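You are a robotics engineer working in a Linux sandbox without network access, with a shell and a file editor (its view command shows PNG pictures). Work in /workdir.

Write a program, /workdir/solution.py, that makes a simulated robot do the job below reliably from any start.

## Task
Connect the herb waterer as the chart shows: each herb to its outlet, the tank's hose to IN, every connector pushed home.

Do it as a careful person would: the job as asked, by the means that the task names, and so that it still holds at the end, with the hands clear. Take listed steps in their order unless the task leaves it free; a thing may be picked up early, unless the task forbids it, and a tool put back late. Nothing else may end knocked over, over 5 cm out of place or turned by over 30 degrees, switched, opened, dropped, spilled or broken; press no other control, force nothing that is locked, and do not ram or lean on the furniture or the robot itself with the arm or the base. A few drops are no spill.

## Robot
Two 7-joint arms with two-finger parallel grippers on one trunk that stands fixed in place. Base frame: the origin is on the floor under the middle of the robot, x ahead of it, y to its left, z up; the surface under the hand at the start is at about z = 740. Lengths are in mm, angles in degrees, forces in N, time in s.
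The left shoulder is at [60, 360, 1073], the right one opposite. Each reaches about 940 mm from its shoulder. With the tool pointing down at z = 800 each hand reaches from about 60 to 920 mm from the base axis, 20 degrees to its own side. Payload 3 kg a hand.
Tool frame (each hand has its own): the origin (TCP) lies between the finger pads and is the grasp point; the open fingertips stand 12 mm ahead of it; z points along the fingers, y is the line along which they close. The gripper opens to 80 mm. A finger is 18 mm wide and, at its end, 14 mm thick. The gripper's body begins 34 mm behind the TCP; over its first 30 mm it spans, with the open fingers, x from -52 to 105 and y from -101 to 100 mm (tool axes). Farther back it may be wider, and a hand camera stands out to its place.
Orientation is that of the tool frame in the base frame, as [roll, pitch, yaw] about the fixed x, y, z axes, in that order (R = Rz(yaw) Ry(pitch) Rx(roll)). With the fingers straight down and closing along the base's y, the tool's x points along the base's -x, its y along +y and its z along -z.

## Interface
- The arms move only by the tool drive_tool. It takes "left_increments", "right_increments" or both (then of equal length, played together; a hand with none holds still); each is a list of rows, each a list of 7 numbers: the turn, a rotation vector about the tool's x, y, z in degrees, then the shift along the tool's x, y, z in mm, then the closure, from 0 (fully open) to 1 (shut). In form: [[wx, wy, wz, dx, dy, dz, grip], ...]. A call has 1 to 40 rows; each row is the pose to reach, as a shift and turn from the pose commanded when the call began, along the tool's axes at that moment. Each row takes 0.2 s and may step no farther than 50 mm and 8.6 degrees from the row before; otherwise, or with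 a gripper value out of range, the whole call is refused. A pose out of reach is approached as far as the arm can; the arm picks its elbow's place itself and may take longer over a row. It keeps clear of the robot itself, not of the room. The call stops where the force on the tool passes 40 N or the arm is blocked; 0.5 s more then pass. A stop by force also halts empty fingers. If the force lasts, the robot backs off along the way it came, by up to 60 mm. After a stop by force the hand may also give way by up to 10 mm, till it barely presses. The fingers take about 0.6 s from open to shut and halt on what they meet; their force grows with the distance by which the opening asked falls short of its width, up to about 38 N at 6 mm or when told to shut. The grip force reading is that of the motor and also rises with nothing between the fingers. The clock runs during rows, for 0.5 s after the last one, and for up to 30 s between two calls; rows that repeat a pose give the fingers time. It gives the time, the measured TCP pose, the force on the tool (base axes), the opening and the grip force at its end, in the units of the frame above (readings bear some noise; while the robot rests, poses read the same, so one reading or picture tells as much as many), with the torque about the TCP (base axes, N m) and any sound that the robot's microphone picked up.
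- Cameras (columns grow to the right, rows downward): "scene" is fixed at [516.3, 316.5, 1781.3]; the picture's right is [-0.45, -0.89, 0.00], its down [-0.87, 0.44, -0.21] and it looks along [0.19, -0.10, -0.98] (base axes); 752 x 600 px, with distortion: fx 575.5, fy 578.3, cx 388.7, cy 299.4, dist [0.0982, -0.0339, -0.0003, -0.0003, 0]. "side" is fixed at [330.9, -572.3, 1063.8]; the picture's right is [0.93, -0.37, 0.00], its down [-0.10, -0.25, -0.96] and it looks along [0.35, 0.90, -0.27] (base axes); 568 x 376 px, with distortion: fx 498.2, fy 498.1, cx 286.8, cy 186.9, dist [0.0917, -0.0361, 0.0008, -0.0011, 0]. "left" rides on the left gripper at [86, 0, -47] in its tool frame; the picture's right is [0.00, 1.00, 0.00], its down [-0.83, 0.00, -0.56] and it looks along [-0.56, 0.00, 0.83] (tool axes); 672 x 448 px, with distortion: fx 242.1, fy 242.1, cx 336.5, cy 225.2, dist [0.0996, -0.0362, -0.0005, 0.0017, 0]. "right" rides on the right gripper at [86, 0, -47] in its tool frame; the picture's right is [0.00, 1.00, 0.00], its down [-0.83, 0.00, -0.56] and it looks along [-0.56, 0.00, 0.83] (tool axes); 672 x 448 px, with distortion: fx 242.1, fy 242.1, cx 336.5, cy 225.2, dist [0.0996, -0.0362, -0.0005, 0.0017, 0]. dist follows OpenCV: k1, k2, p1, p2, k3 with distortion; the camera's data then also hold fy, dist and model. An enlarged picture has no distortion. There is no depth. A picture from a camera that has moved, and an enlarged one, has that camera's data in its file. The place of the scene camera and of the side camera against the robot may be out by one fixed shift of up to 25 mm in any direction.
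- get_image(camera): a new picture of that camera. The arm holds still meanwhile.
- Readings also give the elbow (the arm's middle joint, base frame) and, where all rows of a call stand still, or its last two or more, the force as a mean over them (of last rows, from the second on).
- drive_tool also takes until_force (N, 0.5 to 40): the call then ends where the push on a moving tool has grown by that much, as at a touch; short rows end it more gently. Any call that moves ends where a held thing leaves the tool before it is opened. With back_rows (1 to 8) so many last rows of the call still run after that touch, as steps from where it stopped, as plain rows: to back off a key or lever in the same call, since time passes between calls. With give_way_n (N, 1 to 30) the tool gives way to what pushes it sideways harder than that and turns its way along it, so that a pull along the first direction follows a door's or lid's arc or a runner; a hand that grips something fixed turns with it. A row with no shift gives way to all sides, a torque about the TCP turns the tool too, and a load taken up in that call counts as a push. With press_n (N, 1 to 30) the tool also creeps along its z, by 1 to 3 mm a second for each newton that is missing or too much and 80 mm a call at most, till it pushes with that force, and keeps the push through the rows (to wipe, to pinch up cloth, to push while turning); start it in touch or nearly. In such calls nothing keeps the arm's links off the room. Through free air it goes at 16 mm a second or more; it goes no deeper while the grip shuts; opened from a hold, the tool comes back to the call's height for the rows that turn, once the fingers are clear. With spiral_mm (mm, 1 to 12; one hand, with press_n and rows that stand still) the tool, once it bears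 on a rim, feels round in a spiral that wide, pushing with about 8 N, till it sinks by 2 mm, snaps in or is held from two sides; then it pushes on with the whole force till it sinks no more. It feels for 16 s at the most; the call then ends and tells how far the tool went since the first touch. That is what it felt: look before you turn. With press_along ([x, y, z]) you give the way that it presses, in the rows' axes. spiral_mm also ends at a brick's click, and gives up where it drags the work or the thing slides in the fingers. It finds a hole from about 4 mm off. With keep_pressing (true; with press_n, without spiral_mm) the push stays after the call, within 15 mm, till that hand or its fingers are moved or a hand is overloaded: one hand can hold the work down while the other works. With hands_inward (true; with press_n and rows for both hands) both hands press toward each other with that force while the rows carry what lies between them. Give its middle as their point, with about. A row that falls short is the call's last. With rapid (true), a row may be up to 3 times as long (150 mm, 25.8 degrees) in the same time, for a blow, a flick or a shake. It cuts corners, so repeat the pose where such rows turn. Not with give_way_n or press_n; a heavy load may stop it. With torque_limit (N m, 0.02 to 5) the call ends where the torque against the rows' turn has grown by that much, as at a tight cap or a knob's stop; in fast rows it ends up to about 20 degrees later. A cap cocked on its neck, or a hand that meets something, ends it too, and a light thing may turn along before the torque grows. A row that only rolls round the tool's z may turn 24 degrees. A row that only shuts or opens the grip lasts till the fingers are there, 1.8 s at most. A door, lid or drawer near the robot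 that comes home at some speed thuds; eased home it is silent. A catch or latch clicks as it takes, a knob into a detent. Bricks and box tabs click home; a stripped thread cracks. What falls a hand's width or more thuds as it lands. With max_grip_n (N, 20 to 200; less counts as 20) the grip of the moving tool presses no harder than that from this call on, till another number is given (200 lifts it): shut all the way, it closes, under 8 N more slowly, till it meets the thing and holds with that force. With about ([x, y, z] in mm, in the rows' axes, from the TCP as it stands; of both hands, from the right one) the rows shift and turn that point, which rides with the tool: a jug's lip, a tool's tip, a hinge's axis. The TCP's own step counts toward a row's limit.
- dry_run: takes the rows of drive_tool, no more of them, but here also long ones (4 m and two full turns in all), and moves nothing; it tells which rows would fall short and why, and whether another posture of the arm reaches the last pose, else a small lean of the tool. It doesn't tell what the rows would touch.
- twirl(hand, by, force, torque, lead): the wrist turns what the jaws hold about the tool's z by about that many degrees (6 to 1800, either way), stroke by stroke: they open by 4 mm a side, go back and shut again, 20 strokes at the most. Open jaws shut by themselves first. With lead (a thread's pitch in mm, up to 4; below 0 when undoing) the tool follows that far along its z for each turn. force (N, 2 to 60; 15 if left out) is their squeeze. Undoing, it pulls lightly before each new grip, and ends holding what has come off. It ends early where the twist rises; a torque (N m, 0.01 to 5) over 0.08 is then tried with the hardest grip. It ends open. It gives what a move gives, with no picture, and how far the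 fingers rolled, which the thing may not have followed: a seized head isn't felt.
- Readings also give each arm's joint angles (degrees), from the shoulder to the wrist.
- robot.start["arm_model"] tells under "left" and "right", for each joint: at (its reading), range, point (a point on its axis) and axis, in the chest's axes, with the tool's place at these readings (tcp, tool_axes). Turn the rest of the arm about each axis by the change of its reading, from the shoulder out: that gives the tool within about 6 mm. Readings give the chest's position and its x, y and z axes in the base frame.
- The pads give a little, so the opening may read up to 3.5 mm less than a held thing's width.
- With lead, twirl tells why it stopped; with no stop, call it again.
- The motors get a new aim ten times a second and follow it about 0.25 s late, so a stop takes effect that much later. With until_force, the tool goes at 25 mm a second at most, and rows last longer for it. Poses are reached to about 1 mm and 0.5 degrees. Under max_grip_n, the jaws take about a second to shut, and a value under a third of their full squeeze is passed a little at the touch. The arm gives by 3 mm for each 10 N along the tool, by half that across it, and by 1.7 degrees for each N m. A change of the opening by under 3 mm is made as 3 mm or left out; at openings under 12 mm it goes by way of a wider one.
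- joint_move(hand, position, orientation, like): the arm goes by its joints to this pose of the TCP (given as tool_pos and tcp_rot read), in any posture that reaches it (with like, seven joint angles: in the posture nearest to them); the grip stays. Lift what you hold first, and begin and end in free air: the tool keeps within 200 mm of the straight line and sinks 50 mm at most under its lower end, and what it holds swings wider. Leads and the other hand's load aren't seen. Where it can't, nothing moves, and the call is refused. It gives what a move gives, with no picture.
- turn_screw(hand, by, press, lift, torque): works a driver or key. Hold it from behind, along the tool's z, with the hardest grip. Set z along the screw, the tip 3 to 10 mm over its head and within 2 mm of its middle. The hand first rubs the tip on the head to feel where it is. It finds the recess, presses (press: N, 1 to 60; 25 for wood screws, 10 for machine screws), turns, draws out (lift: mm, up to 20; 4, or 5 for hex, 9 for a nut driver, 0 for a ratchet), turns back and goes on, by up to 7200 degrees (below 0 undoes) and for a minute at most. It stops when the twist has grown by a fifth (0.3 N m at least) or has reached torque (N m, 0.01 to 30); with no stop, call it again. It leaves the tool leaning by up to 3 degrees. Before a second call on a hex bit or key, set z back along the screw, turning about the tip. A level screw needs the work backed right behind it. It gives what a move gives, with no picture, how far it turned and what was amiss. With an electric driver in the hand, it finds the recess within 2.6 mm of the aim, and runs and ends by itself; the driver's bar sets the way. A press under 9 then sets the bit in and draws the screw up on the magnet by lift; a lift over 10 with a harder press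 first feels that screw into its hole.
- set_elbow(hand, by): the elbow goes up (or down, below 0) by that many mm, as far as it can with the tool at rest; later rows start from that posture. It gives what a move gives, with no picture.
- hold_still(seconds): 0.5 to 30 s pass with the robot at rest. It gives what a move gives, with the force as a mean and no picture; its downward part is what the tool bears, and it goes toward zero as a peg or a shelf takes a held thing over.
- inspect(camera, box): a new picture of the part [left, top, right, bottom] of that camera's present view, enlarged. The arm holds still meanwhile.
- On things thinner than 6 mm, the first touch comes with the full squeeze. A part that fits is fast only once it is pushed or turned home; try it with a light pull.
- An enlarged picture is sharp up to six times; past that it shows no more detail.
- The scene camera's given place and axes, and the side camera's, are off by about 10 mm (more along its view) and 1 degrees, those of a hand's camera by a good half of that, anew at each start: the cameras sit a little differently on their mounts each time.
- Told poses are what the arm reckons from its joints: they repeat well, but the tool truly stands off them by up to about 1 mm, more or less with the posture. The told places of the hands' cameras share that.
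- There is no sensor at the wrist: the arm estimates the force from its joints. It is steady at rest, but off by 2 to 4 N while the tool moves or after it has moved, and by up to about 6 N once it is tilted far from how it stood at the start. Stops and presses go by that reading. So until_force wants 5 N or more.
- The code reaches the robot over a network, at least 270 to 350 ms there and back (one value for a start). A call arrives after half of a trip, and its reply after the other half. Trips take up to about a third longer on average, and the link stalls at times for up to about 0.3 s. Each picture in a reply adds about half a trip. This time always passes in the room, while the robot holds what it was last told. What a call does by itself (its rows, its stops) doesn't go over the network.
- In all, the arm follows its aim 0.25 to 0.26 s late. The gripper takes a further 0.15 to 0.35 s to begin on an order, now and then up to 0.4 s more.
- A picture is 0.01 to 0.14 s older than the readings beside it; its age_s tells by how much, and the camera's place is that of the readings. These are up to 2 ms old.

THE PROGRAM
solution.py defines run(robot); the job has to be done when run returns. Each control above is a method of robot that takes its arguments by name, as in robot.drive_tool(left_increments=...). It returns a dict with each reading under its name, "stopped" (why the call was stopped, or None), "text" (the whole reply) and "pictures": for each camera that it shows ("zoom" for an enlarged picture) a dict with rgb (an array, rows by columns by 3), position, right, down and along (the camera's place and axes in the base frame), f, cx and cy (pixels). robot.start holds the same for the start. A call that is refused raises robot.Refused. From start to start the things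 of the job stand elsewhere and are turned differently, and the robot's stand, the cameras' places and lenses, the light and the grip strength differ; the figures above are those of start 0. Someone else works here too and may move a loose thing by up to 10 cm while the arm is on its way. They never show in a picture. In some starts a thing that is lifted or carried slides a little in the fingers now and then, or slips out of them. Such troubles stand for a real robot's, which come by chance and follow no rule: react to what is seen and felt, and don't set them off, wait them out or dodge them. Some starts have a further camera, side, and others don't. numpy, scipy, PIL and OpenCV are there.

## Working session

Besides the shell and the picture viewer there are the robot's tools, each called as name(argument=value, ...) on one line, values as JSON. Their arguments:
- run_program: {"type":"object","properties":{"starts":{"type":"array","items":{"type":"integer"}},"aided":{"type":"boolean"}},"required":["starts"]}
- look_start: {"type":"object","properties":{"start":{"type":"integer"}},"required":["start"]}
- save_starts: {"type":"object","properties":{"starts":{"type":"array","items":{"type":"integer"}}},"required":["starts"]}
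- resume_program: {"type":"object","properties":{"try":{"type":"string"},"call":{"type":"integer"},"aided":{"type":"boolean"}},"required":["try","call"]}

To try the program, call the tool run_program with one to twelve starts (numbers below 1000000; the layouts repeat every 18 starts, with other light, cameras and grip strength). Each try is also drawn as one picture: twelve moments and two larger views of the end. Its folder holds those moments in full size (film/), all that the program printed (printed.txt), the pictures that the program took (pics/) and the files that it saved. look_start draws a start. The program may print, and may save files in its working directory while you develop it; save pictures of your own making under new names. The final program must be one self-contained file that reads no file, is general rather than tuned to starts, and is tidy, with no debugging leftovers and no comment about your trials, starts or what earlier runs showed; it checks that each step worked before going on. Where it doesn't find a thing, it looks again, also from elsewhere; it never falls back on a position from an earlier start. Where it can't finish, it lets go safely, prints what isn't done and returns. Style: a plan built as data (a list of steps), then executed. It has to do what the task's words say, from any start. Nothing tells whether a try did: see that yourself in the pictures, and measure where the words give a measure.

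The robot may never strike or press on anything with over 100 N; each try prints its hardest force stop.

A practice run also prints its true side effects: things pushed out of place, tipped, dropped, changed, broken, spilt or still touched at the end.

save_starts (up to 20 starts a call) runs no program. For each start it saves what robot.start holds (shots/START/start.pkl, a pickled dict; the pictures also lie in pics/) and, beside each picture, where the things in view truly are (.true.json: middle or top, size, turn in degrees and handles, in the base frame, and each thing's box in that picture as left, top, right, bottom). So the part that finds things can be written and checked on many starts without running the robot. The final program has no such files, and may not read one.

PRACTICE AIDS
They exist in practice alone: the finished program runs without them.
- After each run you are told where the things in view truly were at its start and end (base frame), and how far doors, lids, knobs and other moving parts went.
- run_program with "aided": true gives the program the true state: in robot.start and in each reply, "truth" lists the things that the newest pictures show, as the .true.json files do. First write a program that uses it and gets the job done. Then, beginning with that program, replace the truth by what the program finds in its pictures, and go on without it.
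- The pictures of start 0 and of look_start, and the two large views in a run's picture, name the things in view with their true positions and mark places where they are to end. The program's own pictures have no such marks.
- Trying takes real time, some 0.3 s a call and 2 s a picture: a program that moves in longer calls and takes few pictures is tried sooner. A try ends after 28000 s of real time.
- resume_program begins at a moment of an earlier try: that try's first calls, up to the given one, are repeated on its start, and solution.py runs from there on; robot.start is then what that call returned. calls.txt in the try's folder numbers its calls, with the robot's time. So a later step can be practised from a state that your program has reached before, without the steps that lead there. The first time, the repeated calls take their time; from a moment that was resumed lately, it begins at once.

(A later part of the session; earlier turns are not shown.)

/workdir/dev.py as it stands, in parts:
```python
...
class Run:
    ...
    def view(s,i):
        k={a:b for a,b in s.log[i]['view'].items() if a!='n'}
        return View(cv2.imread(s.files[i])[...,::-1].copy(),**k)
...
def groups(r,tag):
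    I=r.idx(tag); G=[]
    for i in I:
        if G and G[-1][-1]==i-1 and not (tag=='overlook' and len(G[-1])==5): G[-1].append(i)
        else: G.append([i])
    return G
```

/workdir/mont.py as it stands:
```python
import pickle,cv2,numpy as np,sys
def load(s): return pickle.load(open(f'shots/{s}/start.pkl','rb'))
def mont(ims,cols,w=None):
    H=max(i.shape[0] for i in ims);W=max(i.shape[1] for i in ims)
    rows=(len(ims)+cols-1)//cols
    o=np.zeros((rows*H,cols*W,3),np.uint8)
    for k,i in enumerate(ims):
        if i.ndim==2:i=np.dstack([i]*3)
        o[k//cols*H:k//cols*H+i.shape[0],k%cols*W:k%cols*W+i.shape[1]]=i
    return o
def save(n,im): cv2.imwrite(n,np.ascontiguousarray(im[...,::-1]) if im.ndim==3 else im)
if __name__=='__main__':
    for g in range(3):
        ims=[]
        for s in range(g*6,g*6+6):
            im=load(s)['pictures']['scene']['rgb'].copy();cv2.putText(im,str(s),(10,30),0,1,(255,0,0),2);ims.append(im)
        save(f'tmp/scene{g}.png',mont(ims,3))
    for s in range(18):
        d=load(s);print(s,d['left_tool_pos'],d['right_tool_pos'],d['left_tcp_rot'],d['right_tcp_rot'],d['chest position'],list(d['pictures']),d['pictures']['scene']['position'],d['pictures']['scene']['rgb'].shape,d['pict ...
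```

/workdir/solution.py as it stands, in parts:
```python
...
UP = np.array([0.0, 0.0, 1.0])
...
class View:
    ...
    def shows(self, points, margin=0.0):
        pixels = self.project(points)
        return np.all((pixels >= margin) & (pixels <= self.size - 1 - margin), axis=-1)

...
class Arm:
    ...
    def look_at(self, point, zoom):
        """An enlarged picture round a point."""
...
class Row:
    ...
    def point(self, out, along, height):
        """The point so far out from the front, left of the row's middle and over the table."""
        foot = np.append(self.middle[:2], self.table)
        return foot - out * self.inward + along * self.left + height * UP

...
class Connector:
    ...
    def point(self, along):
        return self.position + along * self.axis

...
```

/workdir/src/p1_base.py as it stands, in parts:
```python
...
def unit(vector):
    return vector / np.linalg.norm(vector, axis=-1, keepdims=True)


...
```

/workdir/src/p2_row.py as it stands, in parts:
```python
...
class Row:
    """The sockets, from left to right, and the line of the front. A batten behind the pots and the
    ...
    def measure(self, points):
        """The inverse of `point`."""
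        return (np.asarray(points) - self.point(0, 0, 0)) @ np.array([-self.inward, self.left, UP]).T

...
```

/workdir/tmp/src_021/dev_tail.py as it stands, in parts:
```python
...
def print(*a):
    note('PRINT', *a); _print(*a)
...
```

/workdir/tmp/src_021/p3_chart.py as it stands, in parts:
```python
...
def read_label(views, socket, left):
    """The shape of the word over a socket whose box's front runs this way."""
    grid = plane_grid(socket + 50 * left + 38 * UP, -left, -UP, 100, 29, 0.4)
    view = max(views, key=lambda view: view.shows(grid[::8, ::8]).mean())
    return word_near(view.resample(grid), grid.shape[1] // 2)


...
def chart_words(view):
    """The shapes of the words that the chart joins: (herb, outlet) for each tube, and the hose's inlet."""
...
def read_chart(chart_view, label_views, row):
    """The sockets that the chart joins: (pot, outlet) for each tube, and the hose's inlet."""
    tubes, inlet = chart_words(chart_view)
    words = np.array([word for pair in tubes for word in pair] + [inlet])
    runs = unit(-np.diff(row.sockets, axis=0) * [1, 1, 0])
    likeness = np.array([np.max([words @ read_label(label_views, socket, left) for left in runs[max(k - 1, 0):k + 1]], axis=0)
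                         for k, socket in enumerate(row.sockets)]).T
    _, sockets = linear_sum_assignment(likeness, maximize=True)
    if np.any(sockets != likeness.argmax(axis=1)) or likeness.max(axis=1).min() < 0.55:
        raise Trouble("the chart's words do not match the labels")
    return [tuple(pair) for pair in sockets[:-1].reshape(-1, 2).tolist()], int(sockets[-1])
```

```bash
cd /workdir && sed -n 1,300p src/p6_skills.py
```

```text
# ------------------------------------------------------------------ skills

# The hand leans back and grips a connector's rear, which keeps its motor out of the plants.
GRIP_TILT, GRIP_BACK = 28.0, 9.0
# Heights of the tool over the table: fingertips just over the table, or just over the tubes.
DEEP, HIGH = 15.7, 20.5
# The widest gap at which a connector counts as home.
FLUSH = 0.55
GRIP_OPENING, TUBE_OPENING = 22.0, 15.0
FINGER_WIDTH, FINGER_THICKNESS, FINGER_AHEAD = 18.0, 14.0, 12.0
FLYING_HEIGHT, CARRY_HEIGHT, CARRY_OUT = 170.0, 80.0, 135.0
PLANT_HEIGHT, TANK_HEIGHT, TANK_OUT = 150.0, 120.0, 16.0

# The places on the hand that come nearest to things, in the tool's frame.
CAMERA_POINTS = np.array([(x, y, z) for y in np.linspace(-24, 24, 7) for x, z in ((94, -45), (111, -66))], float)
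HAND_POINTS = np.array(
    [(x, y, z) for y in np.linspace(-101, 101, 21) for x, z in ((-13, -34), (13, -34), (-18, -42), (18, -42))]
    + [(-52, y, z) for y in (-40, 0, 40) for z in (-43, -81)] + list(CAMERA_POINTS)
    + [(x, y, FINGER_AHEAD) for y in np.linspace(-24, 24, 5) for x in (-9, 9)], float)


def finger_prints(pose, inner, outer):
    """Points that cover the fingertips' way, from `inner` to `outer` on both sides of the tool."""
    return pose.to_base([(x, side * y, FINGER_AHEAD) for x in np.linspace(-0.55, 0.55, 10) * FINGER_WIDTH
                         for y in np.linspace(inner, outer, 10) for side in (-1, 1)])


def gap_to(connector, points):
    """How far points are from a connector, seen from above."""
    offsets = (points - connector.position)[:, :2]
    along, across = offsets @ heading(connector.yaw)[:2], np.abs(offsets @ heading(connector.yaw + 90)[:2])
    return min(np.hypot(np.maximum(np.maximum(first - along, along - last), 0), np.maximum(across - half, 0)).min()
               for first, last, half in ((-FRONT, FRONT, HALF_WIDTH), (TAIL, FRONT + PIN_LENGTH, 3.0)))


@dataclass
class Grip:
    """How to take a connector: by its body, `back` behind its middle, or by its tube at a given pose."""
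    connector: Connector
    rise: float
    back: float = GRIP_BACK
    tilt: float = GRIP_TILT
    turn: float = 0.0
    on_tube: Pose = None
    arm: Arm = None

    @property
    def opening(self):
        return TUBE_OPENING if self.on_tube else GRIP_OPENING

    def pose(self, connector=None):
        """The hand's pose, for the connector where it lies or in another place."""
        if self.on_tube:
            return self.on_tube.shifted(connector.position - self.connector.position) if connector else self.on_tube
        connector = connector or self.connector
        return Pose(connector.point(-self.back) + (self.rise - HALF_WIDTH) * UP, connector.yaw + self.turn, self.tilt)

    def holds(self):
        least, most = (2.0, 8.0) if self.on_tube else (12.0, 16.5)
        return least < self.arm.opening < most

    def check(self):
        if not self.holds():
            raise Trouble(f"the {self.arm.name} hand's opening of {self.arm.opening:.1f} mm shows a bad grip")


@dataclass
class Held:
    """A connector between the fingers: its middle in the tool's frame, and its pitch less the hand's tilt."""
    colour: str
    position: np.ndarray
    lean: float

    @classmethod
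    def of(cls, connector, pose):
        return cls(connector.colour, pose.to_tool(connector.position), connector.pitch - pose.tilt)

    def connector(self, pose):
        return Connector(self.colour, pose.to_base(self.position), pose.yaw, pose.tilt + self.lean, pose.roll)

    def pose_for(self, connector):
        """The hand's pose that puts it there, as nearly as the hand's camera and motor allow."""
        pose = Pose(np.zeros(3), connector.yaw, float(np.clip(-self.lean, GRIP_TILT - 4, GRIP_TILT + 7)))
        return pose.shifted(connector.point(FRONT + PIN_LENGTH) - self.connector(pose).point(FRONT + PIN_LENGTH))


class Worker:
    """The robot, what it knows of the equipment, and its skills."""

    def __init__(self, robot):
        link = Link(robot)
        self.arms = [Arm(link, name) for name in SIDE]
        self.active = None
        self.row = None
        self.boxes = []
        self.pushed_back = []
        self.plugged = {}
        self.tubes = []
        self.unpaired = []
        self.failed_at = []
        self.raked_at = []

    # Getting about.

    def rise(self, arm):
        safe = (self.row.table if self.row else NOMINAL_TABLE) + FLYING_HEIGHT
        if arm.pose.position[2] < safe - 40:
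            arm.glide(arm.pose.at_height(safe))

    def park(self, arm):
        rest = Pose(np.array([350.0, arm.side * 430.0, 1080.0]))
        if not arm.is_at(rest, 6.0):
            self.rise(arm)
            arm.swing(rest)

    def use(self, arm):
        """Clears the way for an arm by parking the other."""
        for other in self.arms:
            if other is not arm:
                self.park(other)
        self.active = arm
        return arm

    def fly(self, arm, pose):
        """Takes an empty hand to a pose, high over everything on the way."""
        self.rise(self.use(arm))
        arm.swing(pose.at_height(max(pose.position[2], self.row.table + FLYING_HEIGHT)))
        if not arm.is_at(pose, 6.0):
            arm.move(pose)

    def hand_is_clear(self, pose, margin=5.0):
        """Whether the hand keeps off the boxes, the tank, and the plugged connectors with their raised tubes."""
        out, along, height = self.row.measure(pose.to_base(HAND_POINTS)).T
        out, height = out - self.row.front_at(along) - margin, height - margin
        alongs = self.row.measure(self.row.sockets)[:, 1]
        hits = (out < 0) & (height < PLANT_HEIGHT) & (along < alongs[0] + 55 + margin)
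        hits |= (out < TANK_OUT) & (height < TANK_HEIGHT) & (along < alongs[-1] - 60 + margin)
        low = (out < 70) & (height < np.interp(out, [40, 70], [SOCKET_HEIGHT + HALF_WIDTH, 25.0]))
        for socket in self.plugged:
            hits |= low & (np.abs(along - alongs[socket]) < 8 + margin)
        return not hits.any()

    # Finding things.

    def find_sockets(self):
        """Finds the row of sockets and calibrates both hand cameras on it."""
        left = self.use(self.arms[0])
        line = []
        for x, y, z in ((400, 130, 1050), (330, 60, 1080), (450, 200, 1020), (330, 200, 1050)):
            pose = Pose(np.array([x, y, z], float), 0.0, 10.0)
            left.swing(pose)
            views = [left.look_at(np.array([x + 250, y + aside, NOMINAL_TABLE + 40]), 2) for aside in (-300, 0, 300)]
            line = socket_chain([point for view in views for point in spot_sockets(view, NOMINAL_TABLE)])
            if len(line) == SOCKET_COUNT:
                break
        else:
            raise Trouble(f"{len(line)} sockets are in sight, not {SOCKET_COUNT}")
        row, views = Row(line), {}
        for arm, middle, far in zip(self.arms, (60, -190), (230, -110)):
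            self.use(arm)
            views[arm.name] = []
            for out, along, height, yaw, tilt, roll in (
                    (130, 0, 170, 0, -20, 0), (140, 0, 150, 0, 0, 0), (130, -120 * arm.side, 130, 35 * arm.side, 10, 0),
                    (130, 0, 140, 0, 10, 25), (130, 0, 140, 0, 10, -25), (100, 0, 100, 0, 20, 0),
                    (130, 120 * arm.side, 130, -35 * arm.side, 10, 0), (120, far, 130, 0, 10, 0)):
                arm.swing(Pose(row.point(out, middle + along, height), row.yaw + yaw, tilt, roll))
                views[arm.name].append(arm.look())
        self.row, mounts = adjust_bundle(row, views)
        for arm in self.arms:
            arm.mount = mounts[arm.name]

    def read_chart(self):
        """The sockets that the chart joins; they also tell which sockets share a box."""
        row, arm = self.row, self.arms[0]
        for out, along, height in ((150, 0, 340), (180, 40, 290), (130, -30, 370)):
            self.fly(arm, Pose(row.point(out, along, height), row.yaw, 42.0))
            chart = arm.look_at(row.point(-180, 0, 170), 2)
            labels = [arm.look_at(row.point(0, aside, 60), 2.5) for aside in (250, -30, -270)]
            try:
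                pairs, inlet = read_chart(chart, labels, row)
            except Trouble:
                continue
            is_pot = np.isin(np.arange(SOCKET_COUNT), [pot for pot, _ in pairs])
            self.boxes = [box.tolist() for box in np.split(np.arange(SOCKET_COUNT), np.flatnonzero(np.diff(is_pot)) + 1)]
            return pairs, inlet
        raise Trouble("the chart could not be read")

    def overlook(self):
        """Views of the whole table from above; they also tell where the boxes stand now."""
        row, arm = self.row, self.active
        pose = Pose(row.point(175, -10, 430), row.yaw, -8.0)
        arm = arm if arm.posture_for(pose) else self.arms[arm is self.arms[0]]
        self.fly(arm, pose)
        views = [arm.look()] + [arm.look_at(row.point(135, along, 0), 2.6) for along in (-400, -135, 135, 400)]
        self.follow_boxes(views)
        return views

    def survey(self, views, open_sockets):
        """Maps the table and pairs the loose green connectors and those in these sockets."""
        survey = Survey(views, self.row, self.plugged.values())
        ends = [*(self.plugged[socket] for socket in open_sockets),
                *(each for each in survey.connectors if each.colour == "green")][:12]
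        self.tubes = find_tubes(survey, ends, self.tubes) if len(ends) > 1 else []
        self.unpaired = [end for end in ends if not self.tube_of(end)]
        return survey

    def follow_boxes(self, views):
        """Notices where a box has been moved."""
        discs = np.array([disc for view in views for disc in spot_sockets(view, self.row.table)]).reshape(-1, 3)
        for box in self.boxes:
            others = np.delete(self.row.sockets, box, axis=0)
            own = discs[np.linalg.norm(discs[:, None] - others, axis=2).min(axis=1) > 12]
            places = match_box(self.row.sockets[box], [box.index(each) for each in self.free_sockets(box)], own)
            if np.linalg.norm(places - self.row.sockets[box], axis=1).max() > 5.0:
                note("moved", box, (places - self.row.sockets[box]).T[:2].ravel())
                self.place_box(box, places)
                self.row = Row(self.row.sockets)
                self.pushed_back = [each for each in self.pushed_back if each != box]

    def place_box(self, box, places):
        self.row.sockets[box] = places
        for socket, connector in self.plugged.items():
            vars(connector).update(vars(self.home_of(socket, connector.colour)))

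    def free_sockets(self, box):
        return [socket for socket in box if socket not in self.plugged]

    def box_of(self, socket):
        return next(box for box in self.boxes if socket in box)

    def home_of(self, socket, colour):
        """A connector as it sits in a socket."""
        box = self.box_of(socket)
        yaw = Row(self.row.sockets[box]).yaw if len(box) > 1 else self.row.yaw
        return Connector(colour, self.row.sockets[socket] - FRONT * heading(yaw), yaw)

    # Choosing how.

    def arms_for(self, pose):
        """The arms that reach a pose, the one that is more at ease there first."""
        return sorted((arm for arm in self.arms if arm.posture_for(pose)), key=lambda arm: arm.strain(pose))

    def has_room(self, grip, survey):
        """Whether the hand can come down and shut there without meeting anything else."""
        pose, half = grip.pose(), TUBE_RADIUS if grip.on_tube else HALF_WIDTH
        outer = grip.opening / 2 + FINGER_THICKNESS
        prints, camera = finger_prints(pose, half + 2.5, outer), pose.to_base(CAMERA_POINTS)
        others = [other for other in survey.connectors if other is not grip.connector or grip.on_tube]
        low = np.vstack([prints, camera[camera[:, 2] < self.row.table + 2 * HALF_WIDTH + 0.5]])
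        if any(gap_to(other, low) < 0.5 for other in others) or not self.hand_is_clear(pose):
            return False
        if not grip.on_tube and survey.cords_at(finger_prints(pose, 0.0, 4.0) * [1, 1, 0] + (self.row.table + 14) * UP) > 10:
            return False
        return grip.rise == HIGH or survey.cords_at(prints) <= 3

    def workable(self, grips, survey):
        """Those of the grips that there is room for, once for each arm that reaches them."""
        for grip in grips:
            place = grip.pose().position
            if all(np.linalg.norm(place - failed) > 6.0 for failed in self.failed_at) and self.has_room(grip, survey):
                yield from (replace(grip, arm=arm) for arm in self.arms_for(grip.pose()))

    def direct_grip(self, connector, socket, survey):
        """The best grip by a hand that can take the connector straight to the socket, or None."""
        home = self.home_of(socket, connector.colour)
        grips = self.workable([Grip(connector, DEEP), Grip(connector, HIGH, GRIP_BACK - 1.5)], survey)
        return next((grip for grip in grips if grip.arm.posture_for(grip.pose(home).shifted(5 * home.axis))), None)

    def tube_grips(self, connector, path):
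        """The grips along these points of a connector's tube."""
        for before, point, after, turn in ((*points, turn) for points in zip(path, path[2:], path[4:]) for turn in (0, 180)):
            pose = Pose(point, bearing(before - after) + turn, 12.0).at_height(self.row.table + 14.4)
            yield Grip(connector, DEEP, on_tube=pose.shifted(-1.0 * heading(pose.yaw)))

    def any_grips(self, connector, survey):
        """The grips by which a connector can at least be moved: on its body, then on its tube."""
        grips = [Grip(connector, rise, back if turn == 0 else -back, 20.0, turn)
                 for back in (3.0, -4.0, 9.0, -11.0) for rise in (DEEP, HIGH) for turn in (0.0, 180.0)]
        return self.workable([*grips, *self.tube_grips(connector, self.path_of(connector, survey)[2:54])], survey)

    def tube_of(self, connector):
        return next((tube for tube in self.tubes if connector in tube.ends), None)

    def path_of(self, connector, survey):
        """The points of a connector's tube from its boot on."""
        tube = self.tube_of(connector)
        return tube.path_from(connector) if tube and len(tube.path) else first_stretch(survey, connector)

    def free_place(self, grip, survey, socket):
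        """A near place with room round it where a gripped connector can be laid, and taken to its socket from."""
        row, old, tube = self.row, grip.connector, self.tube_of(grip.connector)
        anchor = tube.other_end(old).position if tube else row.sockets[-1]
        others = sum((survey.silhouette(other) for other in survey.connectors if other is not old), np.uint8(0) * survey.cords)
        room, open_table = (cv2.distanceTransform((busy == 0).astype(np.uint8), cv2.DIST_L2, 3)
                            for busy in (others, survey.cords))
        backward = unit((grip.pose().position - old.position) * [1, 1, 0]) if grip.on_tube else None
        places = []
        for out, along, turn in product(range(115, 216, 10), range(-450, 451, 10), [0] if grip.on_tube else [0, -25, 25]):
```

```bash
cd /workdir && sed -n 301,600p src/p6_skills.py; cat src/dev_tail.py
```

```text
            new = Connector(old.colour, row.point(out, along, HALF_WIDTH), old.yaw + turn)
            way = new.position - old.position
            if np.linalg.norm(way) > 20 and (backward is None or way @ backward > 0.5 * np.linalg.norm(way)):
                pixels = survey.pixels([new.point(ahead) for ahead in (-12, 0, 12)])
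                places.append((np.linalg.norm(way) / 5 + abs(turn) / 5 - min(sample(room, pixels).min(), 36)
                               - 0.5 * min(sample(open_table, pixels).min(), 12), new))
        for _, new in sorted(places, key=lambda place: place[0]):
            again = Grip(new, HIGH)
            takers = [arm for arm in self.arms if socket is None or arm.posture_for(again.pose(self.home_of(socket, old.colour)))]
            if (np.linalg.norm(new.position - anchor) < max(np.linalg.norm(old.position - anchor), 520.0)
                    and grip.arm.posture_for(grip.pose(new)) and self.hand_is_clear(grip.pose(new))
                    and self.hand_is_clear(again.pose(), 12.0)
                    and any(arm.posture_for(again.pose().shifted(-20 * arm.side * row.left)) for arm in takers)):
                return new
        return None

    def rake_start(self, connector, survey):
        """An arm and a pose for its shut fingers between the boxes and a connector or its tube, or None.
        Where raking has not moved the connector, it is tried once more, farther along the tube."""
        row = self.row
        tried = [start for place, start in self.raked_at if np.linalg.norm(place - connector.position) < 8]
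        places = [(connector.point(-4), HALF_WIDTH, 19.5),
                  *((point, TUBE_RADIUS, 15.8) for point in self.path_of(connector, survey)[1:44])]
        places = [place for place in places if all(np.linalg.norm(place[0] - start) > 45 for start in tried)]
        for (place, half, height), tilt in product(places if len(tried) < 2 else [], (22.0, 28.0)):
            start = Pose(place + (half + 8) * row.inward, row.yaw, tilt).at_height(row.table + height)
            prints = finger_prints(start, 0.0, FINGER_THICKNESS)
            arms = self.arms_for(start)
            if arms and self.hand_is_clear(start, 2.0) and all(gap_to(each, prints) > 0.5 for each in survey.connectors):
                return arms[0], start
        return None

    # Handling.

    def take(self, grip):
        """Looks closely at a connector and grips it; gives it as it then lies."""
        arm, connector = grip.arm, grip.connector
        pose = arm.posture_for(grip.pose())
        arm.asked_opening = grip.opening
        self.fly(arm, pose.shifted(95 * UP))
        self.failed_at.append(pose.position)
        if not grip.on_tube:
            views = [arm.look_at(connector.position, 3)]
            arm.move(pose.shifted(40 * UP))
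            views.append(arm.look_at(connector.position, 2.5))
            connector, agreeing = fit_connector(connector, views, [4, 4, 1, 8, 3, 10], 5.0)
            note("close", self.row.measure(connector.position), connector.yaw, connector.pitch, agreeing)
            if agreeing < 0.45:
                raise Trouble("the connector is not as it was seen")
            aim = grip.pose(connector)
            pose = replace(aim, yaw=pose.yaw + wrap(aim.yaw - pose.yaw))
            pose = pose.at_height(max(pose.position[2] - 0.5, self.row.table + grip.rise))
        arm.settle(pose.shifted(18 * UP))
        if arm.glide(pose, speed=30.0, until_force=12.0) and arm.pose.position[2] > pose.position[2] + 2.0:
            raise Trouble("the fingers came down on something")
        arm.set_opening(0.0)
        note("gripped", arm)
        grip.check()
        self.failed_at.clear()
        return connector

    def carry(self, grip, pose):
        """Lifts a gripped connector and takes it to a pose, keeping the hand's body away from the boxes."""
        arm, row = grip.arm, self.row
        start, goal = row.measure([arm.pose.position, pose.position])
        lead = np.clip(goal[1] - start[1], -50, 50)
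        arm.move(arm.pose.at_height(row.table + CARRY_HEIGHT), speed=80.0)
        grip.check()
        arm.move(replace(arm.pose, position=row.point(max(start[0], CARRY_OUT), start[1] + lead, CARRY_HEIGHT)),
                 replace(pose, position=row.point(max(goal[0], CARRY_OUT), goal[1], CARRY_HEIGHT)),
                 pose.at_height(row.table + CARRY_HEIGHT), pose, speed=120.0)
        grip.check()

    def sight(self, grip, held, socket):
        """Measures, from both sides of the socket, where its box stands now and how the connector is held."""
        arm, home, box = grip.arm, self.home_of(socket, held.colour), self.box_of(socket)
        hover = held.pose_for(home).shifted(-40 * home.axis + 30 * UP)
        aside = 32 * self.row.left * np.sign((arm.pose.position - hover.position) @ self.row.left)
        self.carry(grip, hover.shifted(aside))
        views = [arm.look_at(home.point(FRONT), 1.4)]
        arm.move(hover.shifted(-aside), speed=100.0)
        views.append(arm.look_at(home.point(FRONT), 1.4))
        old = self.row.sockets[socket].copy()
        self.place_box(box, follow_box(self.row, box, self.free_sockets(box), views))
        guess = held.connector(arm.pose)
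        connector, agreeing = fit_connector(guess, [arm.look_at(guess.position, 3)], [0.15, 1, 2, 0.5, 4, 1])
        note("held", connector.position - guess.position, wrap(connector.yaw - guess.yaw), connector.pitch, guess.pitch, agreeing,
             "box", self.row.sockets[socket] - old, wrap(self.home_of(socket, "").yaw - home.yaw))
        grip.check()
        if agreeing < 0.45 or abs(connector.pitch) > 12:
            raise Trouble("the connector has slipped in the fingers")
        return Held.of(connector, arm.pose)

    @staticmethod
    def push(arm, pose, axis, force):
        """Pushes along an axis with this force at most and tells how far short of a pose the tool ends."""
        short = (pose.position - arm.pose.position) @ axis
        arm.shift(np.linspace(0, short + 24, 41)[1:, None] * axis, until_force=force)
        note("push", force, [l for l in arm.link.readings["text"].split("\n") if l.startswith("heard")], arm.pose.position - pose.position, arm.pose.tilt - pose.tilt, arm.force, arm.reading("moment"))
        return (pose.position - arm.pose.position) @ axis

    def plug(self, grip, socket):
        """Takes a connector to a socket and pushes it home."""
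        arm, lying = grip.arm, self.take(grip)
        held = Held.of(lying, arm.pose)
        held = self.sight(grip, replace(held, position=held.position * [1, 0, 1]), socket)
        home = self.home_of(socket, held.colour)
        pose = held.pose_for(home)
        arm.glide(pose.shifted(-18 * home.axis + 24 * UP), pose.shifted(-15 * home.axis), speed=60.0)
        if np.linalg.norm(arm.force) > 12.0:
            arm.glide(pose.shifted(-40 * home.axis + 40 * UP), speed=60.0)
            raise Trouble("something is in the hand's way before the socket")
        arm.settle(pose.shifted(-12 * home.axis))
        if self.push(arm, pose, home.axis, 30.0) > PIN_LENGTH - 3.5:
            arm.shift([np.zeros(3)] * 3, press_n=12.0, spiral_mm=4.0, press_along=(home.axis @ arm.pose.axes).tolist())
            note("spiral", arm.pose.position - pose.position, arm.link.readings["text"][:300])
            if self.push(arm, pose, home.axis, 28.0) > PIN_LENGTH - 3.5:
                arm.glide(arm.pose.shifted(-15 * home.axis), speed=30.0)
                raise Trouble("the pin does not go into the socket")
        self.plugged[socket] = home
        self.release(arm, home)
        return home

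    @staticmethod
    def release(arm, home):
        arm.set_opening(GRIP_OPENING)
        arm.glide(arm.pose.shifted(25 * UP - 4 * home.axis), speed=50.0)

    def gap_at(self, arm, home):
        """Looks, if need be again from elsewhere, how far a plugged connector stands off its socket,
        and where that socket is now."""
        for back, height, tilt in ((45, 95, 10.0), (30, 125, 5.0)):
            pose = Pose(home.point(-back) + height * UP, home.yaw, tilt)
            if np.linalg.norm(arm.pose.position - pose.position) < 150:
                arm.glide(arm.pose.at_height(max(arm.pose.position[2], home.position[2] + 60)), pose, speed=150.0)
            if not arm.is_at(pose, 6.0):
                self.park(arm)
                self.fly(arm, pose)
            found = gap_at_socket(arm.look_at(home.point(FRONT), 4), home)
            note("gap", found and found[0], found and found[1] - home.point(FRONT))
            if found:
                return found
        return None, None

    def seat(self, socket):
        """Makes sure that a plugged connector is home. One that is not hangs down a little, so it is
        gripped as it hangs, levelled and pushed again."""
        home = self.plugged[socket]
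        grip = Grip(home, DEEP - 1.0)
        grip.arm = arm = self.use(next((arm for arm in (self.active, *self.arms)
                                        if arm.posture_for(grip.pose().shifted(5 * home.axis))), self.active))
        arm.asked_opening = GRIP_OPENING
        for droop, force in ((3.0, 32.0), (1.0, 35.0), (5.0, 35.0), (None, None)):
            gap, place = self.gap_at(arm, home)
            if gap is None:
                del self.plugged[socket]
                raise Trouble("the connector has not stayed in its socket")
            if np.linalg.norm(place - home.point(FRONT)) > 2.0:
                home.position = place - FRONT * home.axis
            if gap < FLUSH:
                return
            if force is None:
                raise Trouble(f"the connector stays {gap:.1f} mm short of home")
            hanging = replace(home, position=home.point(FRONT - gap + 0.5) - FRONT * heading(home.yaw, droop), pitch=droop)
            start = replace(grip.pose(hanging), tilt=GRIP_TILT + droop)
            arm.move(start.shifted(30 * UP), speed=100.0)
            arm.glide(start, speed=30.0, until_force=12.0)
            arm.set_opening(0.0)
            note("regrip", arm)
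            if grip.holds():
                arm.glide(grip.pose().shifted((0.5 - gap) * home.axis))
                self.push(arm, grip.pose(), home.axis, force)
            self.release(arm, home)

    def let_go(self, arm):
        """Puts down whatever a hand may hold and raises it."""
        if arm.opening > 2.0 and arm.asked_opening == 0.0:
            out, along, height = self.row.measure(arm.pose.position)
            if height > 30:
                arm.glide(replace(arm.pose, position=self.row.point(max(out, CARRY_OUT - 20), along, height)), speed=80.0)
                arm.glide(arm.pose.at_height(self.row.table + HIGH + 1.0), speed=60.0, until_force=12.0)
        arm.set_opening(max(GRIP_OPENING, arm.opening + 4.0))
        arm.glide(arm.pose.at_height(max(arm.pose.position[2], self.row.table + 120)), speed=80.0)

    def rake(self, connector, arm, start):
        """Draws a connector that lies too near the boxes for the hand out toward the robot."""
        row = self.row
        stroke = np.clip(135 - row.measure(connector.position)[0], 25, 80) + 6
        self.raked_at.append((connector.position, start.position))
        arm.asked_opening = 0.0
        self.fly(arm, start.shifted(45 * UP))
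        if arm.glide(start, speed=30.0, until_force=10.0) and arm.pose.position[2] > start.position[2] + 8.0:
            raise Trouble("the fingers came down on something")
        arm.glide(arm.pose.shifted(-stroke * row.inward), speed=50.0)
        arm.move(arm.pose.shifted(3 * row.inward + 50 * UP), speed=80.0)

    def relay(self, grip, new):
        """Lays a connector in a new place."""
        arm = grip.arm
        self.take(grip)
        pose = replace(grip.pose(new), yaw=arm.pose.yaw + wrap(new.yaw - grip.connector.yaw))
        lift = (10.0 if grip.on_tube else 25.0) * UP
        arm.move(arm.pose.shifted(lift), pose.shifted(lift), speed=80.0)
        arm.glide(pose.shifted(2.0 * UP), speed=30.0, until_force=12.0)
        self.let_go(arm)

    def move_aside(self, connector, grips, survey, socket=None):
        """Lays a connector in a free place, if one of the grips allows that, and tells whether it did."""
        for grip in islice(grips, 6):
            new = self.free_place(grip, survey, socket)
            if new:
                note("relay", socket, grip.arm.name, grip.rise, grip.back, grip.turn, bool(grip.on_tube), self.row.measure(grip.pose().position), self.row.measure(new.position), new.yaw)
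                self.relay(grip, new)
                vars(connector).update(vars(new))
                return True
        return False

    def make_ready(self, connector, socket, survey):
        """Moves a connector that cannot be plugged in as it lies, or else the neighbour that hems it in."""
        beside_boxes = not self.hand_is_clear(Grip(connector, HIGH).pose(), 7.0) and abs(connector.axis @ self.row.left) > 0.6
        if beside_boxes and self.row.measure(connector.position)[0] < 160:
            start = self.rake_start(connector, survey)
            if start:
                note("rake", self.row.measure(start[1].position), start[0].name)
                self.rake(connector, *start)
                return
        nearest = sorted(survey.connectors, key=lambda other: np.linalg.norm(other.position - connector.position))
        if not any(self.move_aside(each, self.any_grips(each, survey), survey, socket if each is connector else None)
                   for each in nearest[:3]):
            self.failed_at, self.raked_at = [], []
            raise Trouble("there is no room to take the connector")

    # Chores: each tells whether it found something to do.

    def push_box_back(self):
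        """Pushes a box that stands out of line against the batten behind, so that it won't give way to a plug."""
        row = self.row
        outs = row.measure(row.sockets)[:, 0]
        for box in self.boxes:
            if outs[box].max() > 4.0 and box not in self.pushed_back and self.free_sockets(box):
                self.pushed_back.append(box)
                middle = row.sockets[box].mean(axis=0)
                socket = min(self.free_sockets(box), key=lambda each: np.linalg.norm(row.sockets[each] - middle))
                touch = Pose(row.sockets[socket] - 14 * row.inward + 4 * UP, row.yaw, 33.0)
                arm = next(iter(self.arms_for(touch.shifted(40 * row.inward))), self.arms[0])
                arm.asked_opening = 0.0
                self.fly(arm, replace(touch, tilt=20.0).shifted(-25 * row.inward + 40 * UP))
                arm.glide(touch.shifted(-10 * row.inward), speed=80.0)
                note("push back", box, outs[box], arm)
                self.push(arm, touch.shifted(outs[socket] * row.inward), row.inward, 29.0)
                arm.glide(replace(arm.pose, tilt=25.0).shifted(-20 * row.inward + 10 * UP), speed=60.0)
                return True
        return False

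    def haul_in(self, survey):
        """Draws a connector that hangs over the table's edge back by its tube."""
        path = hanging_tube(survey, self.unpaired[0]) if self.unpaired else None
        for grip in self.workable(self.tube_grips(None, path[:-12]), survey) if path is not None else ():
            held = np.linalg.norm(path - grip.pose().position, axis=1).argmin()
            out, along, _ = self.row.measure(path[min(held + 30, len(path) - 1)])
            goal = replace(grip.pose(), position=self.row.point(np.clip(out, 115, 150), along, 50))
            if grip.arm.posture_for(goal):
                note("haul", grip.arm.name, self.row.measure([path[0], grip.pose().position, goal.position]).ravel(), goal.yaw)
                self.take(grip)
                goal = replace(goal, yaw=grip.arm.pose.yaw)
                grip.arm.glide(grip.arm.pose.at_height(goal.position[2]), goal, speed=60.0)
                note("hauled", grip.arm)
                self.let_go(grip.arm)
                return True
        return False

    def clear_edge(self, survey, but):
        """Lays a connector further in that other tubes could sweep off the table."""
        return any(self.move_aside(each, (grip for grip in self.any_grips(each, survey) if not grip.on_tube), survey)
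                   for each in survey.connectors
                   if each is not but and self.row.measure(each.position)[0] > survey.edge - 30)

# ---- development only
import pickle, time, traceback, sys
np.set_printoptions(precision=1, suppress=True, linewidth=220)
LOG, NOTES, EVENTS, W = [], {}, [], [None]
_corrected = Arm.corrected
def _logged(self, picture):
    view = _corrected(self, picture)
    f = sys._getframe(2)
    while f.f_code.co_name.startswith('<'): f = f.f_back
    w = W[0]
    LOG.append(dict(hand=self.name, tag=f.f_code.co_name, view={k: v for k, v in vars(view).items() if k != 'rgb'},
                    pose=vars(self.pose), opening=self.opening, clock=self.link.readings.get('clock'), truth=self.link.readings.get('truth'),
                    calls=CALLS[0], sockets=None if w.row is None else w.row.sockets.copy(), plugged={k: c.colour for k, c in w.plugged.items()}))
    return view
Arm.corrected = _logged
CALLS = [0]
LIMIT = 2200
_call = Link.call
def _counted(self, control, **a):
    CALLS[0] += 1
    if W[0].arms[0].link.readings['clock'] > LIMIT: raise SystemError('time limit')
    r = _call(self, control, **a)
    if control not in ('inspect', 'get_image'):
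        h = 'right' if 'right_increments' in a or a.get('hand') == 'right' else 'left'
        extra = [l for l in r['text'].split('\n') if not l.startswith(('left_', 'right_', 'chest', 'clock', 'truth'))]
        f = sys._getframe(1); names = []
        while f and len(names) < 5: names.append(f.f_code.co_name); f = f.f_back
        TRACE.append(f"{CALLS[0]} t{r.get('clock')} {'<'.join(names)} {h} {r.get(h+'_tool_pos')} {r.get(h+'_tcp_rot')} F{r.get(h+'_force')} o{r.get(h+'_opening')} J{r.get(h+'_joint angles')} E{r.get(h+'_elbow')} {r.get('stopped')} {' '.join(extra)[:400]}")
    return r
TRACE = []
Link.call = _counted
def _fmt(x):
    if isinstance(x, Arm):
        return f"{x.name} {W[0].row.measure(x.pose.position)} {x.pose.angles} F{x.force} o{x.opening}"
    if isinstance(x, dict): return ' '.join(_fmt(v) for v in x.values())
    if isinstance(x, float): return f"{x:.2f}"
    return str(x)
def note(*a):
    line = f"[{CALLS[0]} p{len(LOG)} t{W[0].arms[0].link.readings['clock']:.0f}] " + ' '.join(_fmt(x) for x in a)
    EVENTS.append(line)
_print = print
def print(*a):
    note('PRINT', *a); _print(*a)
_init = Worker.__init__
RESUME = None
def _winit(self, robot):
    W[0] = self
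    if not RESUME:
        _init(self, robot)
        NOTES['first'] = {a.name: (vars(a.first_pose), vars(a.first_view)) for a in self.arms}
        return
    old = pickle.load(open(f'/workdir/runs/{RESUME[0]}/log.pkl', 'rb')); n = old['notes']
    s0 = pickle.load(open('/workdir/shots/0/start.pkl', 'rb'))
    robot.start['pictures'] = s0['pictures']
    _init(self, robot)
    for a in self.arms:
        a.mount = n['mounts'][a.name]
        if 'first' in n: a.first_pose, a.first_view = Pose(**n['first'][a.name][0]), View(**n['first'][a.name][1])
        else: a.first_pose = Pose(np.zeros(3))
        if a.opening < 17: a.asked_opening = 0.0
    NOTES['first'] = {a.name: (vars(a.first_pose), vars(a.first_view)) for a in self.arms}
    self.row, self.boxes = Row(n['sockets'].copy()), [[0, 1, 2], [3, 4, 5, 6, 7, 8], [9, 10]]
    last = [e for e in old['log'] if e['calls'] <= RESUME[1]][-1]
    self.active = self.arms[last['hand'] == 'right']
    if 'sockets' in last: self.row.sockets[:] = last['sockets']
    self.plugged = {k: self.home_of(k, c) for k, c in last['plugged'].items()}
    self.find_sockets = lambda: None
    self.read_chart = lambda: ([(0, 5), (1, 7), (2, 3), (9, 6), (10, 4)], 8)
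    CALLS[0] = RESUME[1]
Worker.__init__ = _winit
_run = run
EXPERIMENT = None
def run(robot):
    try:
        (EXPERIMENT or _run)(robot)
    except Exception:
        print(traceback.format_exc())
    finally:
        w = W[0]
        if w.row is not None: NOTES.update(sockets=next((e['sockets'] for e in LOG if e['sockets'] is not None), w.row.sockets), mounts={a.name: a.mount for a in w.arms})
        pickle.dump(dict(log=LOG, notes=NOTES), open('log.pkl', 'wb'))
        open('trace.txt', 'w').write('\n'.join(TRACE) + '\n')
        open('events.txt', 'w').write('\n'.join(EVENTS) + '\n')
```

```bash
cd /workdir && cat > names.py <<'EOF'
import ast, builtins, sys, symtable, re
src = open(sys.argv[1] if len(sys.argv) > 1 else 'solution.py').read()
top = symtable.symtable(src, 's', 'exec')
defined = {s.get_name() for s in top.get_symbols() if s.is_assigned() or s.is_imported() or s.is_namespace()}
used = set()
def walk(t):
    for s in t.get_symbols():
        if s.is_referenced() and (s.is_global() or t is top):
            used.add(s.get_name())
            if s.get_name() not in defined and not hasattr(builtins, s.get_name()): print('undefined', s.get_name(), t.get_name())
        if t is not top and t.get_type() == 'function' and s.is_local() and not s.is_referenced() and s.get_name() not in ('_', 'self', '.0') and not any(s.get_name() in [x.get_name() for x in c.get_symbols() if x.is_free()] for c in t.get_children()):
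            print('unused local', s.get_name(), t.get_name())
    for c in t.get_children(): walk(c)
walk(top)
print('unused top', sorted(defined - used))
tree = ast.parse(src)
attrs = {n.attr for n in ast.walk(tree) if isinstance(n, ast.Attribute) and isinstance(n.ctx, ast.Load)}
methods = {f.name for c in ast.walk(tree) if isinstance(c, ast.ClassDef) for f in c.body if isinstance(f, ast.FunctionDef)}
print('unused methods', sorted(m for m in methods - attrs if not m.startswith('__')))
stored = {n.attr for n in ast.walk(tree) if isinstance(n, ast.Attribute) and isinstance(n.ctx, ast.Store)}
fields = {f.target.id for c in ast.walk(tree) if isinstance(c, ast.ClassDef) for f in c.body if isinstance(f, ast.AnnAssign)}
own = {n.attr for n in ast.walk(tree) if isinstance(n, ast.Attribute) and isinstance(n.value, ast.Name) and n.value.id in ('self', 'worker', 'arm', 'grip', 'row', 'survey', 'step', 'tube', 'home', 'connector', 'view', 'pose', 'held')}
print('unknown attrs', sorted(own - methods - stored - fields))
print('unused attrs', sorted((stored | fields) - attrs))
print('longest line', max(len(l) for l in src.split('\n')))
EOF
cat src/p*.py src/dev_tail.py tmp/oldgap.py > solution.py; python names.py; ls runs; cat dev.py | head -60
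```

```text
unused local speed glide
unused local axes shift
unused local closure shift
unused local left chart_words
unused local line chart_words
unused local label_views read_chart
unused local words read_chart
unused local runs read_chart
unused local socket read_chart
unused local turn hulls
unused local octagon hulls
unused local pixels outside_by
unused local width fit_connector
unused local way genexpr
unused local point sharpest
unused local first pairings
unused local unlikeness recognise
unused local a recognise
unused local inner finger_prints
unused local outer finger_prints
unused local link __init__
unused local socket free_place
unused local ends execute
unused local names execute
unused local home execute
unused top ['time']
unused methods []
unknown attrs []
unused attrs []
longest line 256
002_start0
003_start0
004_start0
005_start0
006_start12
006_start9
007_start12
008_start0
009_start0
010_start0
011_start0
012_start0
013_start0
014_start0
015_start0
016_start0
017_start0
018_start0
019_start1
019_start2
020_start1
021_start1
021_start2
021_start4
import pickle,glob,re,sys,os,time
from mont import mont,save
_parts=sorted(glob.glob('src/p*.py'))
for _p in _parts: exec(compile(open(_p).read(),_p,'exec'),globals())
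np.set_printoptions(precision=1,suppress=True,linewidth=220)
class Run:
    def __init__(s,d):
        s.d=d if '/' in d else 'runs/'+d
        L=pickle.load(open(s.d+'/log.pkl','rb')); s.log=L['log']; s.notes=L['notes']
        s.files=[f for f in sorted(glob.glob(s.d+'/pics/*.png'),key=lambda f:int(os.path.basename(f).split('_')[0])) if not os.path.basename(f).startswith('000_') and re.search('_(left|right|zoom).png',f)]
        if len(s.files)!=len(s.log): s.files=s.files[len(s.files)-len(s.log):]
    def view(s,i):
        k={a:b for a,b in s.log[i]['view'].items() if a!='n'}
        return View(cv2.imread(s.files[i])[...,::-1].copy(),**k)
    def idx(s,tag): return [i for i,e in enumerate(s.log) if e['tag']==tag]
    def views(s,tag): return [s.view(i) for i in s.idx(tag)]
    def pose(s,i): return Pose(**s.log[i]['pose'])
def draw_survey(S,scale=1.4,extra=None):
    im=cv2.resize(S.rgb,None,fx=scale,fy=scale,interpolation=cv2.INTER_CUBIC)
    P=lambda p:tuple(np.round((S.pixels(p)+.5)*scale-.5).astype(int).tolist())
    for k,c in enumerate(S.connectors):
        cv2.arrowedLine(im,P(c.point(0)),P(c.point(30)),(255,0,255),1,tipLength=.2); cv2.putText(im,str(k),P(c.point(42)),0,.5,(255,255,0),1)
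    return im
def note(*a): pass
def draw_fit(c,v,size=70,px=400,extra=()):
    s=v.scale_at(c.position); m=v.project(c.position); k=px/(size*s)
    M=np.array([[-k,0,px/2+k*m[0]],[0,-k,px/2+k*m[1]]])
    im=cv2.warpAffine(v.rgb,M,(px,px),flags=cv2.INTER_CUBIC)
    for cc,col in [(c,(255,0,255))]+[(e,(255,255,0)) for e in extra]:
        for corners,_ in outlines(cc,v):
            cv2.polylines(im,[np.round(16*(corners@M[:,:2].T+M[:,2])).astype(np.int32)],True,col,1,cv2.LINE_AA,4)
    return im
def groups(r,tag):
    I=r.idx(tag); G=[]
    for i in I:
        if G and G[-1][-1]==i-1 and not (tag=='overlook' and len(G[-1])==5): G[-1].append(i)
        else: G.append([i])
    return G
```

run_program(starts=[2])

```text
start 2: the program ran to its end; ended at 78 s after 55 calls; force stops 0; side effects: none; picture: runs/022_start2/film.png
truly, at the start (base frame, mm): black tube middle [428.0, 185.0, 743.0]; green connector middle [424.0, 482.0, 748.0], turned 169.0 degrees; green connector middle [433.0, -112.0, 748.0], turned 176.0 degrees; black tube middle [477.0, 204.0, 743.0]; green connector middle [477.0, 501.0, 748.0], turned 168.0 degrees; green connector middle [476.0, -92.0, 748.0], turned 175.0 degrees; black tube middle [526.0, 146.0, 743.0]; green connector middle [513.0, 442.0, 748.0], turned 158.0 degrees; green connector middle [540.0, -151.0, 748.0], turned 160.0 degrees; black tube middle [558.0, 305.0, 743.0]; green connector middle [572.0, 602.0, 748.0], turned 151.0 degrees; green connector middle [546.0, 9.0, 748.0], turned 172.0 degrees; black tube middle [593.0, 166.0, 743.0]; green connector middle [637.0, 456.0, 748.0], turned 133.0 degrees; green connector middle [593.0, -130.0, 748.0], turned 171.0 degrees; blue hose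 middle [612.0, -94.0, 745.0]
truly, at the end (base frame, mm): black tube middle [428.0, 185.0, 743.0]; green connector middle [424.0, 482.0, 748.0], turned 169.0 degrees; green connector middle [433.0, -112.0, 748.0], turned 176.0 degrees; black tube middle [477.0, 204.0, 743.0]; green connector middle [477.0, 501.0, 748.0], turned 168.0 degrees; green connector middle [476.0, -92.0, 748.0], turned 175.0 degrees; black tube middle [526.0, 146.0, 743.0]; green connector middle [513.0, 442.0, 748.0], turned 158.0 degrees; green connector middle [540.0, -151.0, 748.0], turned 160.0 degrees; black tube middle [558.0, 305.0, 743.0]; green connector middle [572.0, 602.0, 748.0], turned 151.0 degrees; green connector middle [546.0, 9.0, 748.0], turned 172.0 degrees; black tube middle [593.0, 166.0, 743.0]; green connector middle [637.0, 456.0, 748.0], turned 133.0 degrees; green connector middle [593.0, -130.0, 748.0], turned 171.0 degrees; blue hose middle [612.0, -94.0, 745.0]
Not done: the chart could not be read
```

```bash
cd /workdir && cat > t1.py <<'EOF'
from dev import *
r=Run('022_start2')
print(r.notes['sockets'])
row=Row(r.notes['sockets']); print(row.yaw,row.measure(row.sockets).T)
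G=groups(r,'read_chart'); I=G[0]
for k in range(0,len(I),4):
    V=[r.view(i) for i in I[k:k+4]]
    try:
        tubes,inlet=chart_words(V[0])
        words = np.array([word for pair in tubes for word in pair] + [inlet])
        runs = unit(-np.diff(row.sockets, axis=0) * [1, 1, 0])
        likeness = np.array([np.max([words @ read_label(V[1:], socket, left) for left in runs[max(k - 1, 0):k + 1]], axis=0)
                         for k, socket in enumerate(row.sockets)]).T
        print(np.round(likeness*100).astype(int))
    except Trouble as t: print(t)
ims=[r.view(i).rgb[::-1,::-1] for i in I[:4]]
cv2.imwrite('tmp/a.png',np.vstack([np.hstack(ims[:2]),np.hstack(ims[2:])])[...,::-1])
EOF
python t1.py
```

```text
[[ 646.2  541.7  779.9]
 [ 653.8  442.   779.9]
 [ 661.2  342.4  780. ]
 [ 679.8  250.7  779.9]
 [ 679.8  212.8  779.9]
 [ 679.9  174.7  779.9]
 [ 679.9  136.8  779.8]
 [ 680.    98.8  779.8]
 [ 680.1   50.7  779.7]
 [ 680.3  -34.4  779.6]
 [ 680.2 -134.6  779.7]]
0.07764911615827683 [[  33.2   25.8   18.4    0.     0.     0.     0.    -0.    -0.1   -0.1    0.1]
 [ 352.5  252.8  153.2   61.5   23.5  -14.5  -52.5  -90.5 -138.5 -223.6 -323.8]
 [  40.    40.1   40.1   40.1   40.1   40.    40.    39.9   39.9   39.8   39.9]]
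[[ 11  12   0   0   7   1   2   1   1  17  -1]
 [  0 -25  12   2  49  95  20  41 -19 -23   1]
 [ 11  96 -10   1 -10 -18  -9  -8   2   5   5]
 [ 14 -11  20  -6  -7  38  -4  95 -13  -5 -11]
 [  1  -4  93  -9  -5   2  15   4  -5  -6  11]
 [ 35  -3 -14  98  24  11  -8 -12  -9   1  -1]
 [ -6   1  -3   5  -8 -17  -6  -1  -8  95  -5]
 [ -1  -8  19 -14 -14  14  97 -13 -24  -2   2]
 [ 12   2  11   6   4  -8  -3  -7   4  -5  92]
 [ 17 -10 -10  25  95  58  -8  -5 -32  -9   2]
 [-12   2  14  -1 -34 -21 -27  -7 100  -7  10]]
[[  0  11   1  -3   2  -1   1   3   8  16   2]
 [  2 -24  13   5  54  95  19  40 -16 -23   4]
 [ -9  95 -10   1 -12 -17 -10  -6   6   7   6]
 [  6  -8  17  -5  -8  40  -7  95  -7  -2  -8]
 [  0  -5  94  -8  -6   2  15   5  -4  -7  13]
 [ 22  -2  -8  94  29  20  10 -11 -16  -2   2]
 [ -1  -3  -1   0 -12 -19  -6  -2  -4  96  -5]
 [ 23  -5  22  -5 -11  16  97 -15 -24  -7   1]
 [ -8   4  12   5   0 -11  -4  -6   9  -3  94]
 [  8 -12  -9  28  97  55  -2  -7 -34  -7   4]
 [ -3   4  13  -4 -36 -19 -26  -6  98  -8   8]]
a line of print is not legible
```

View /workdir/tmp/a.png

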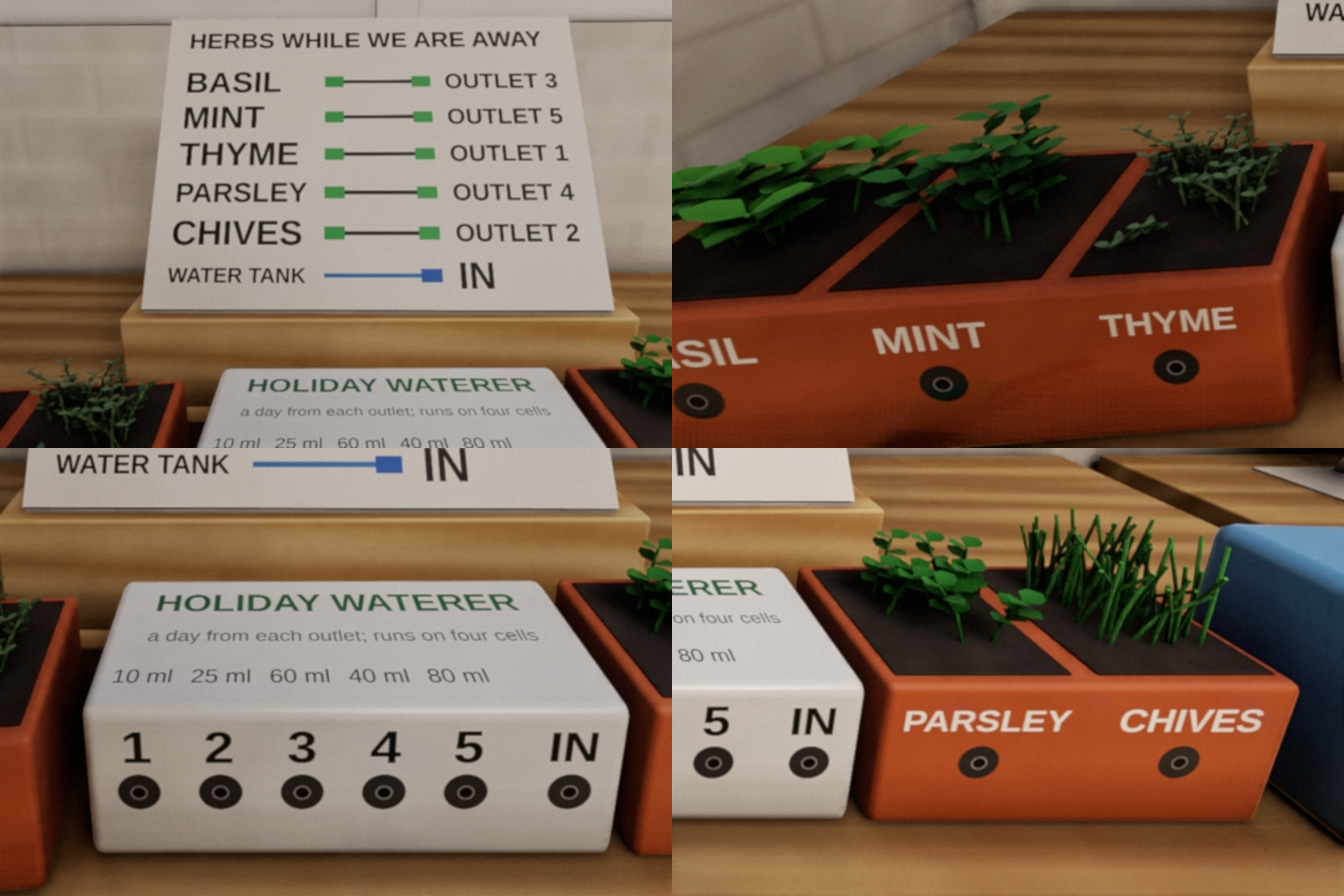

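```bash
cd /workdir && python - <<'EOF'
p='src/p6_skills.py'; s=open(p).read()
s=s.replace("""            labels = [arm.look_at(row.point(0, aside, 60), 2.5) for aside in (250, -30, -270)]
""","""            labels = []
            for middle in row.sockets + 25 * UP:
                if not any(view.shows([middle + 55 * row.left, middle - 55 * row.left], 15.0).all() for view in labels):
                    labels.append(arm.look_at(middle - 65 * row.left, 2.5))
""")
open(p,'w').write(s)
p='src/p3_chart.py'; s=open(p).read()
s=s.replace("""    if np.any(sockets != likeness.argmax(axis=1)) or likeness.max(axis=1).min() < 0.55:
""","""    if np.sum((sockets != likeness.argmax(axis=1)) | (likeness.max(axis=1) < 0.55)) > 1:
""")
open(p,'w').write(s)
EOF
cat src/p*.py src/dev_tail.py tmp/oldgap.py > solution.py; python names.py | tail -5
```

```text
unused top ['time']
unused methods []
unknown attrs []
unused attrs []
longest line 256
```

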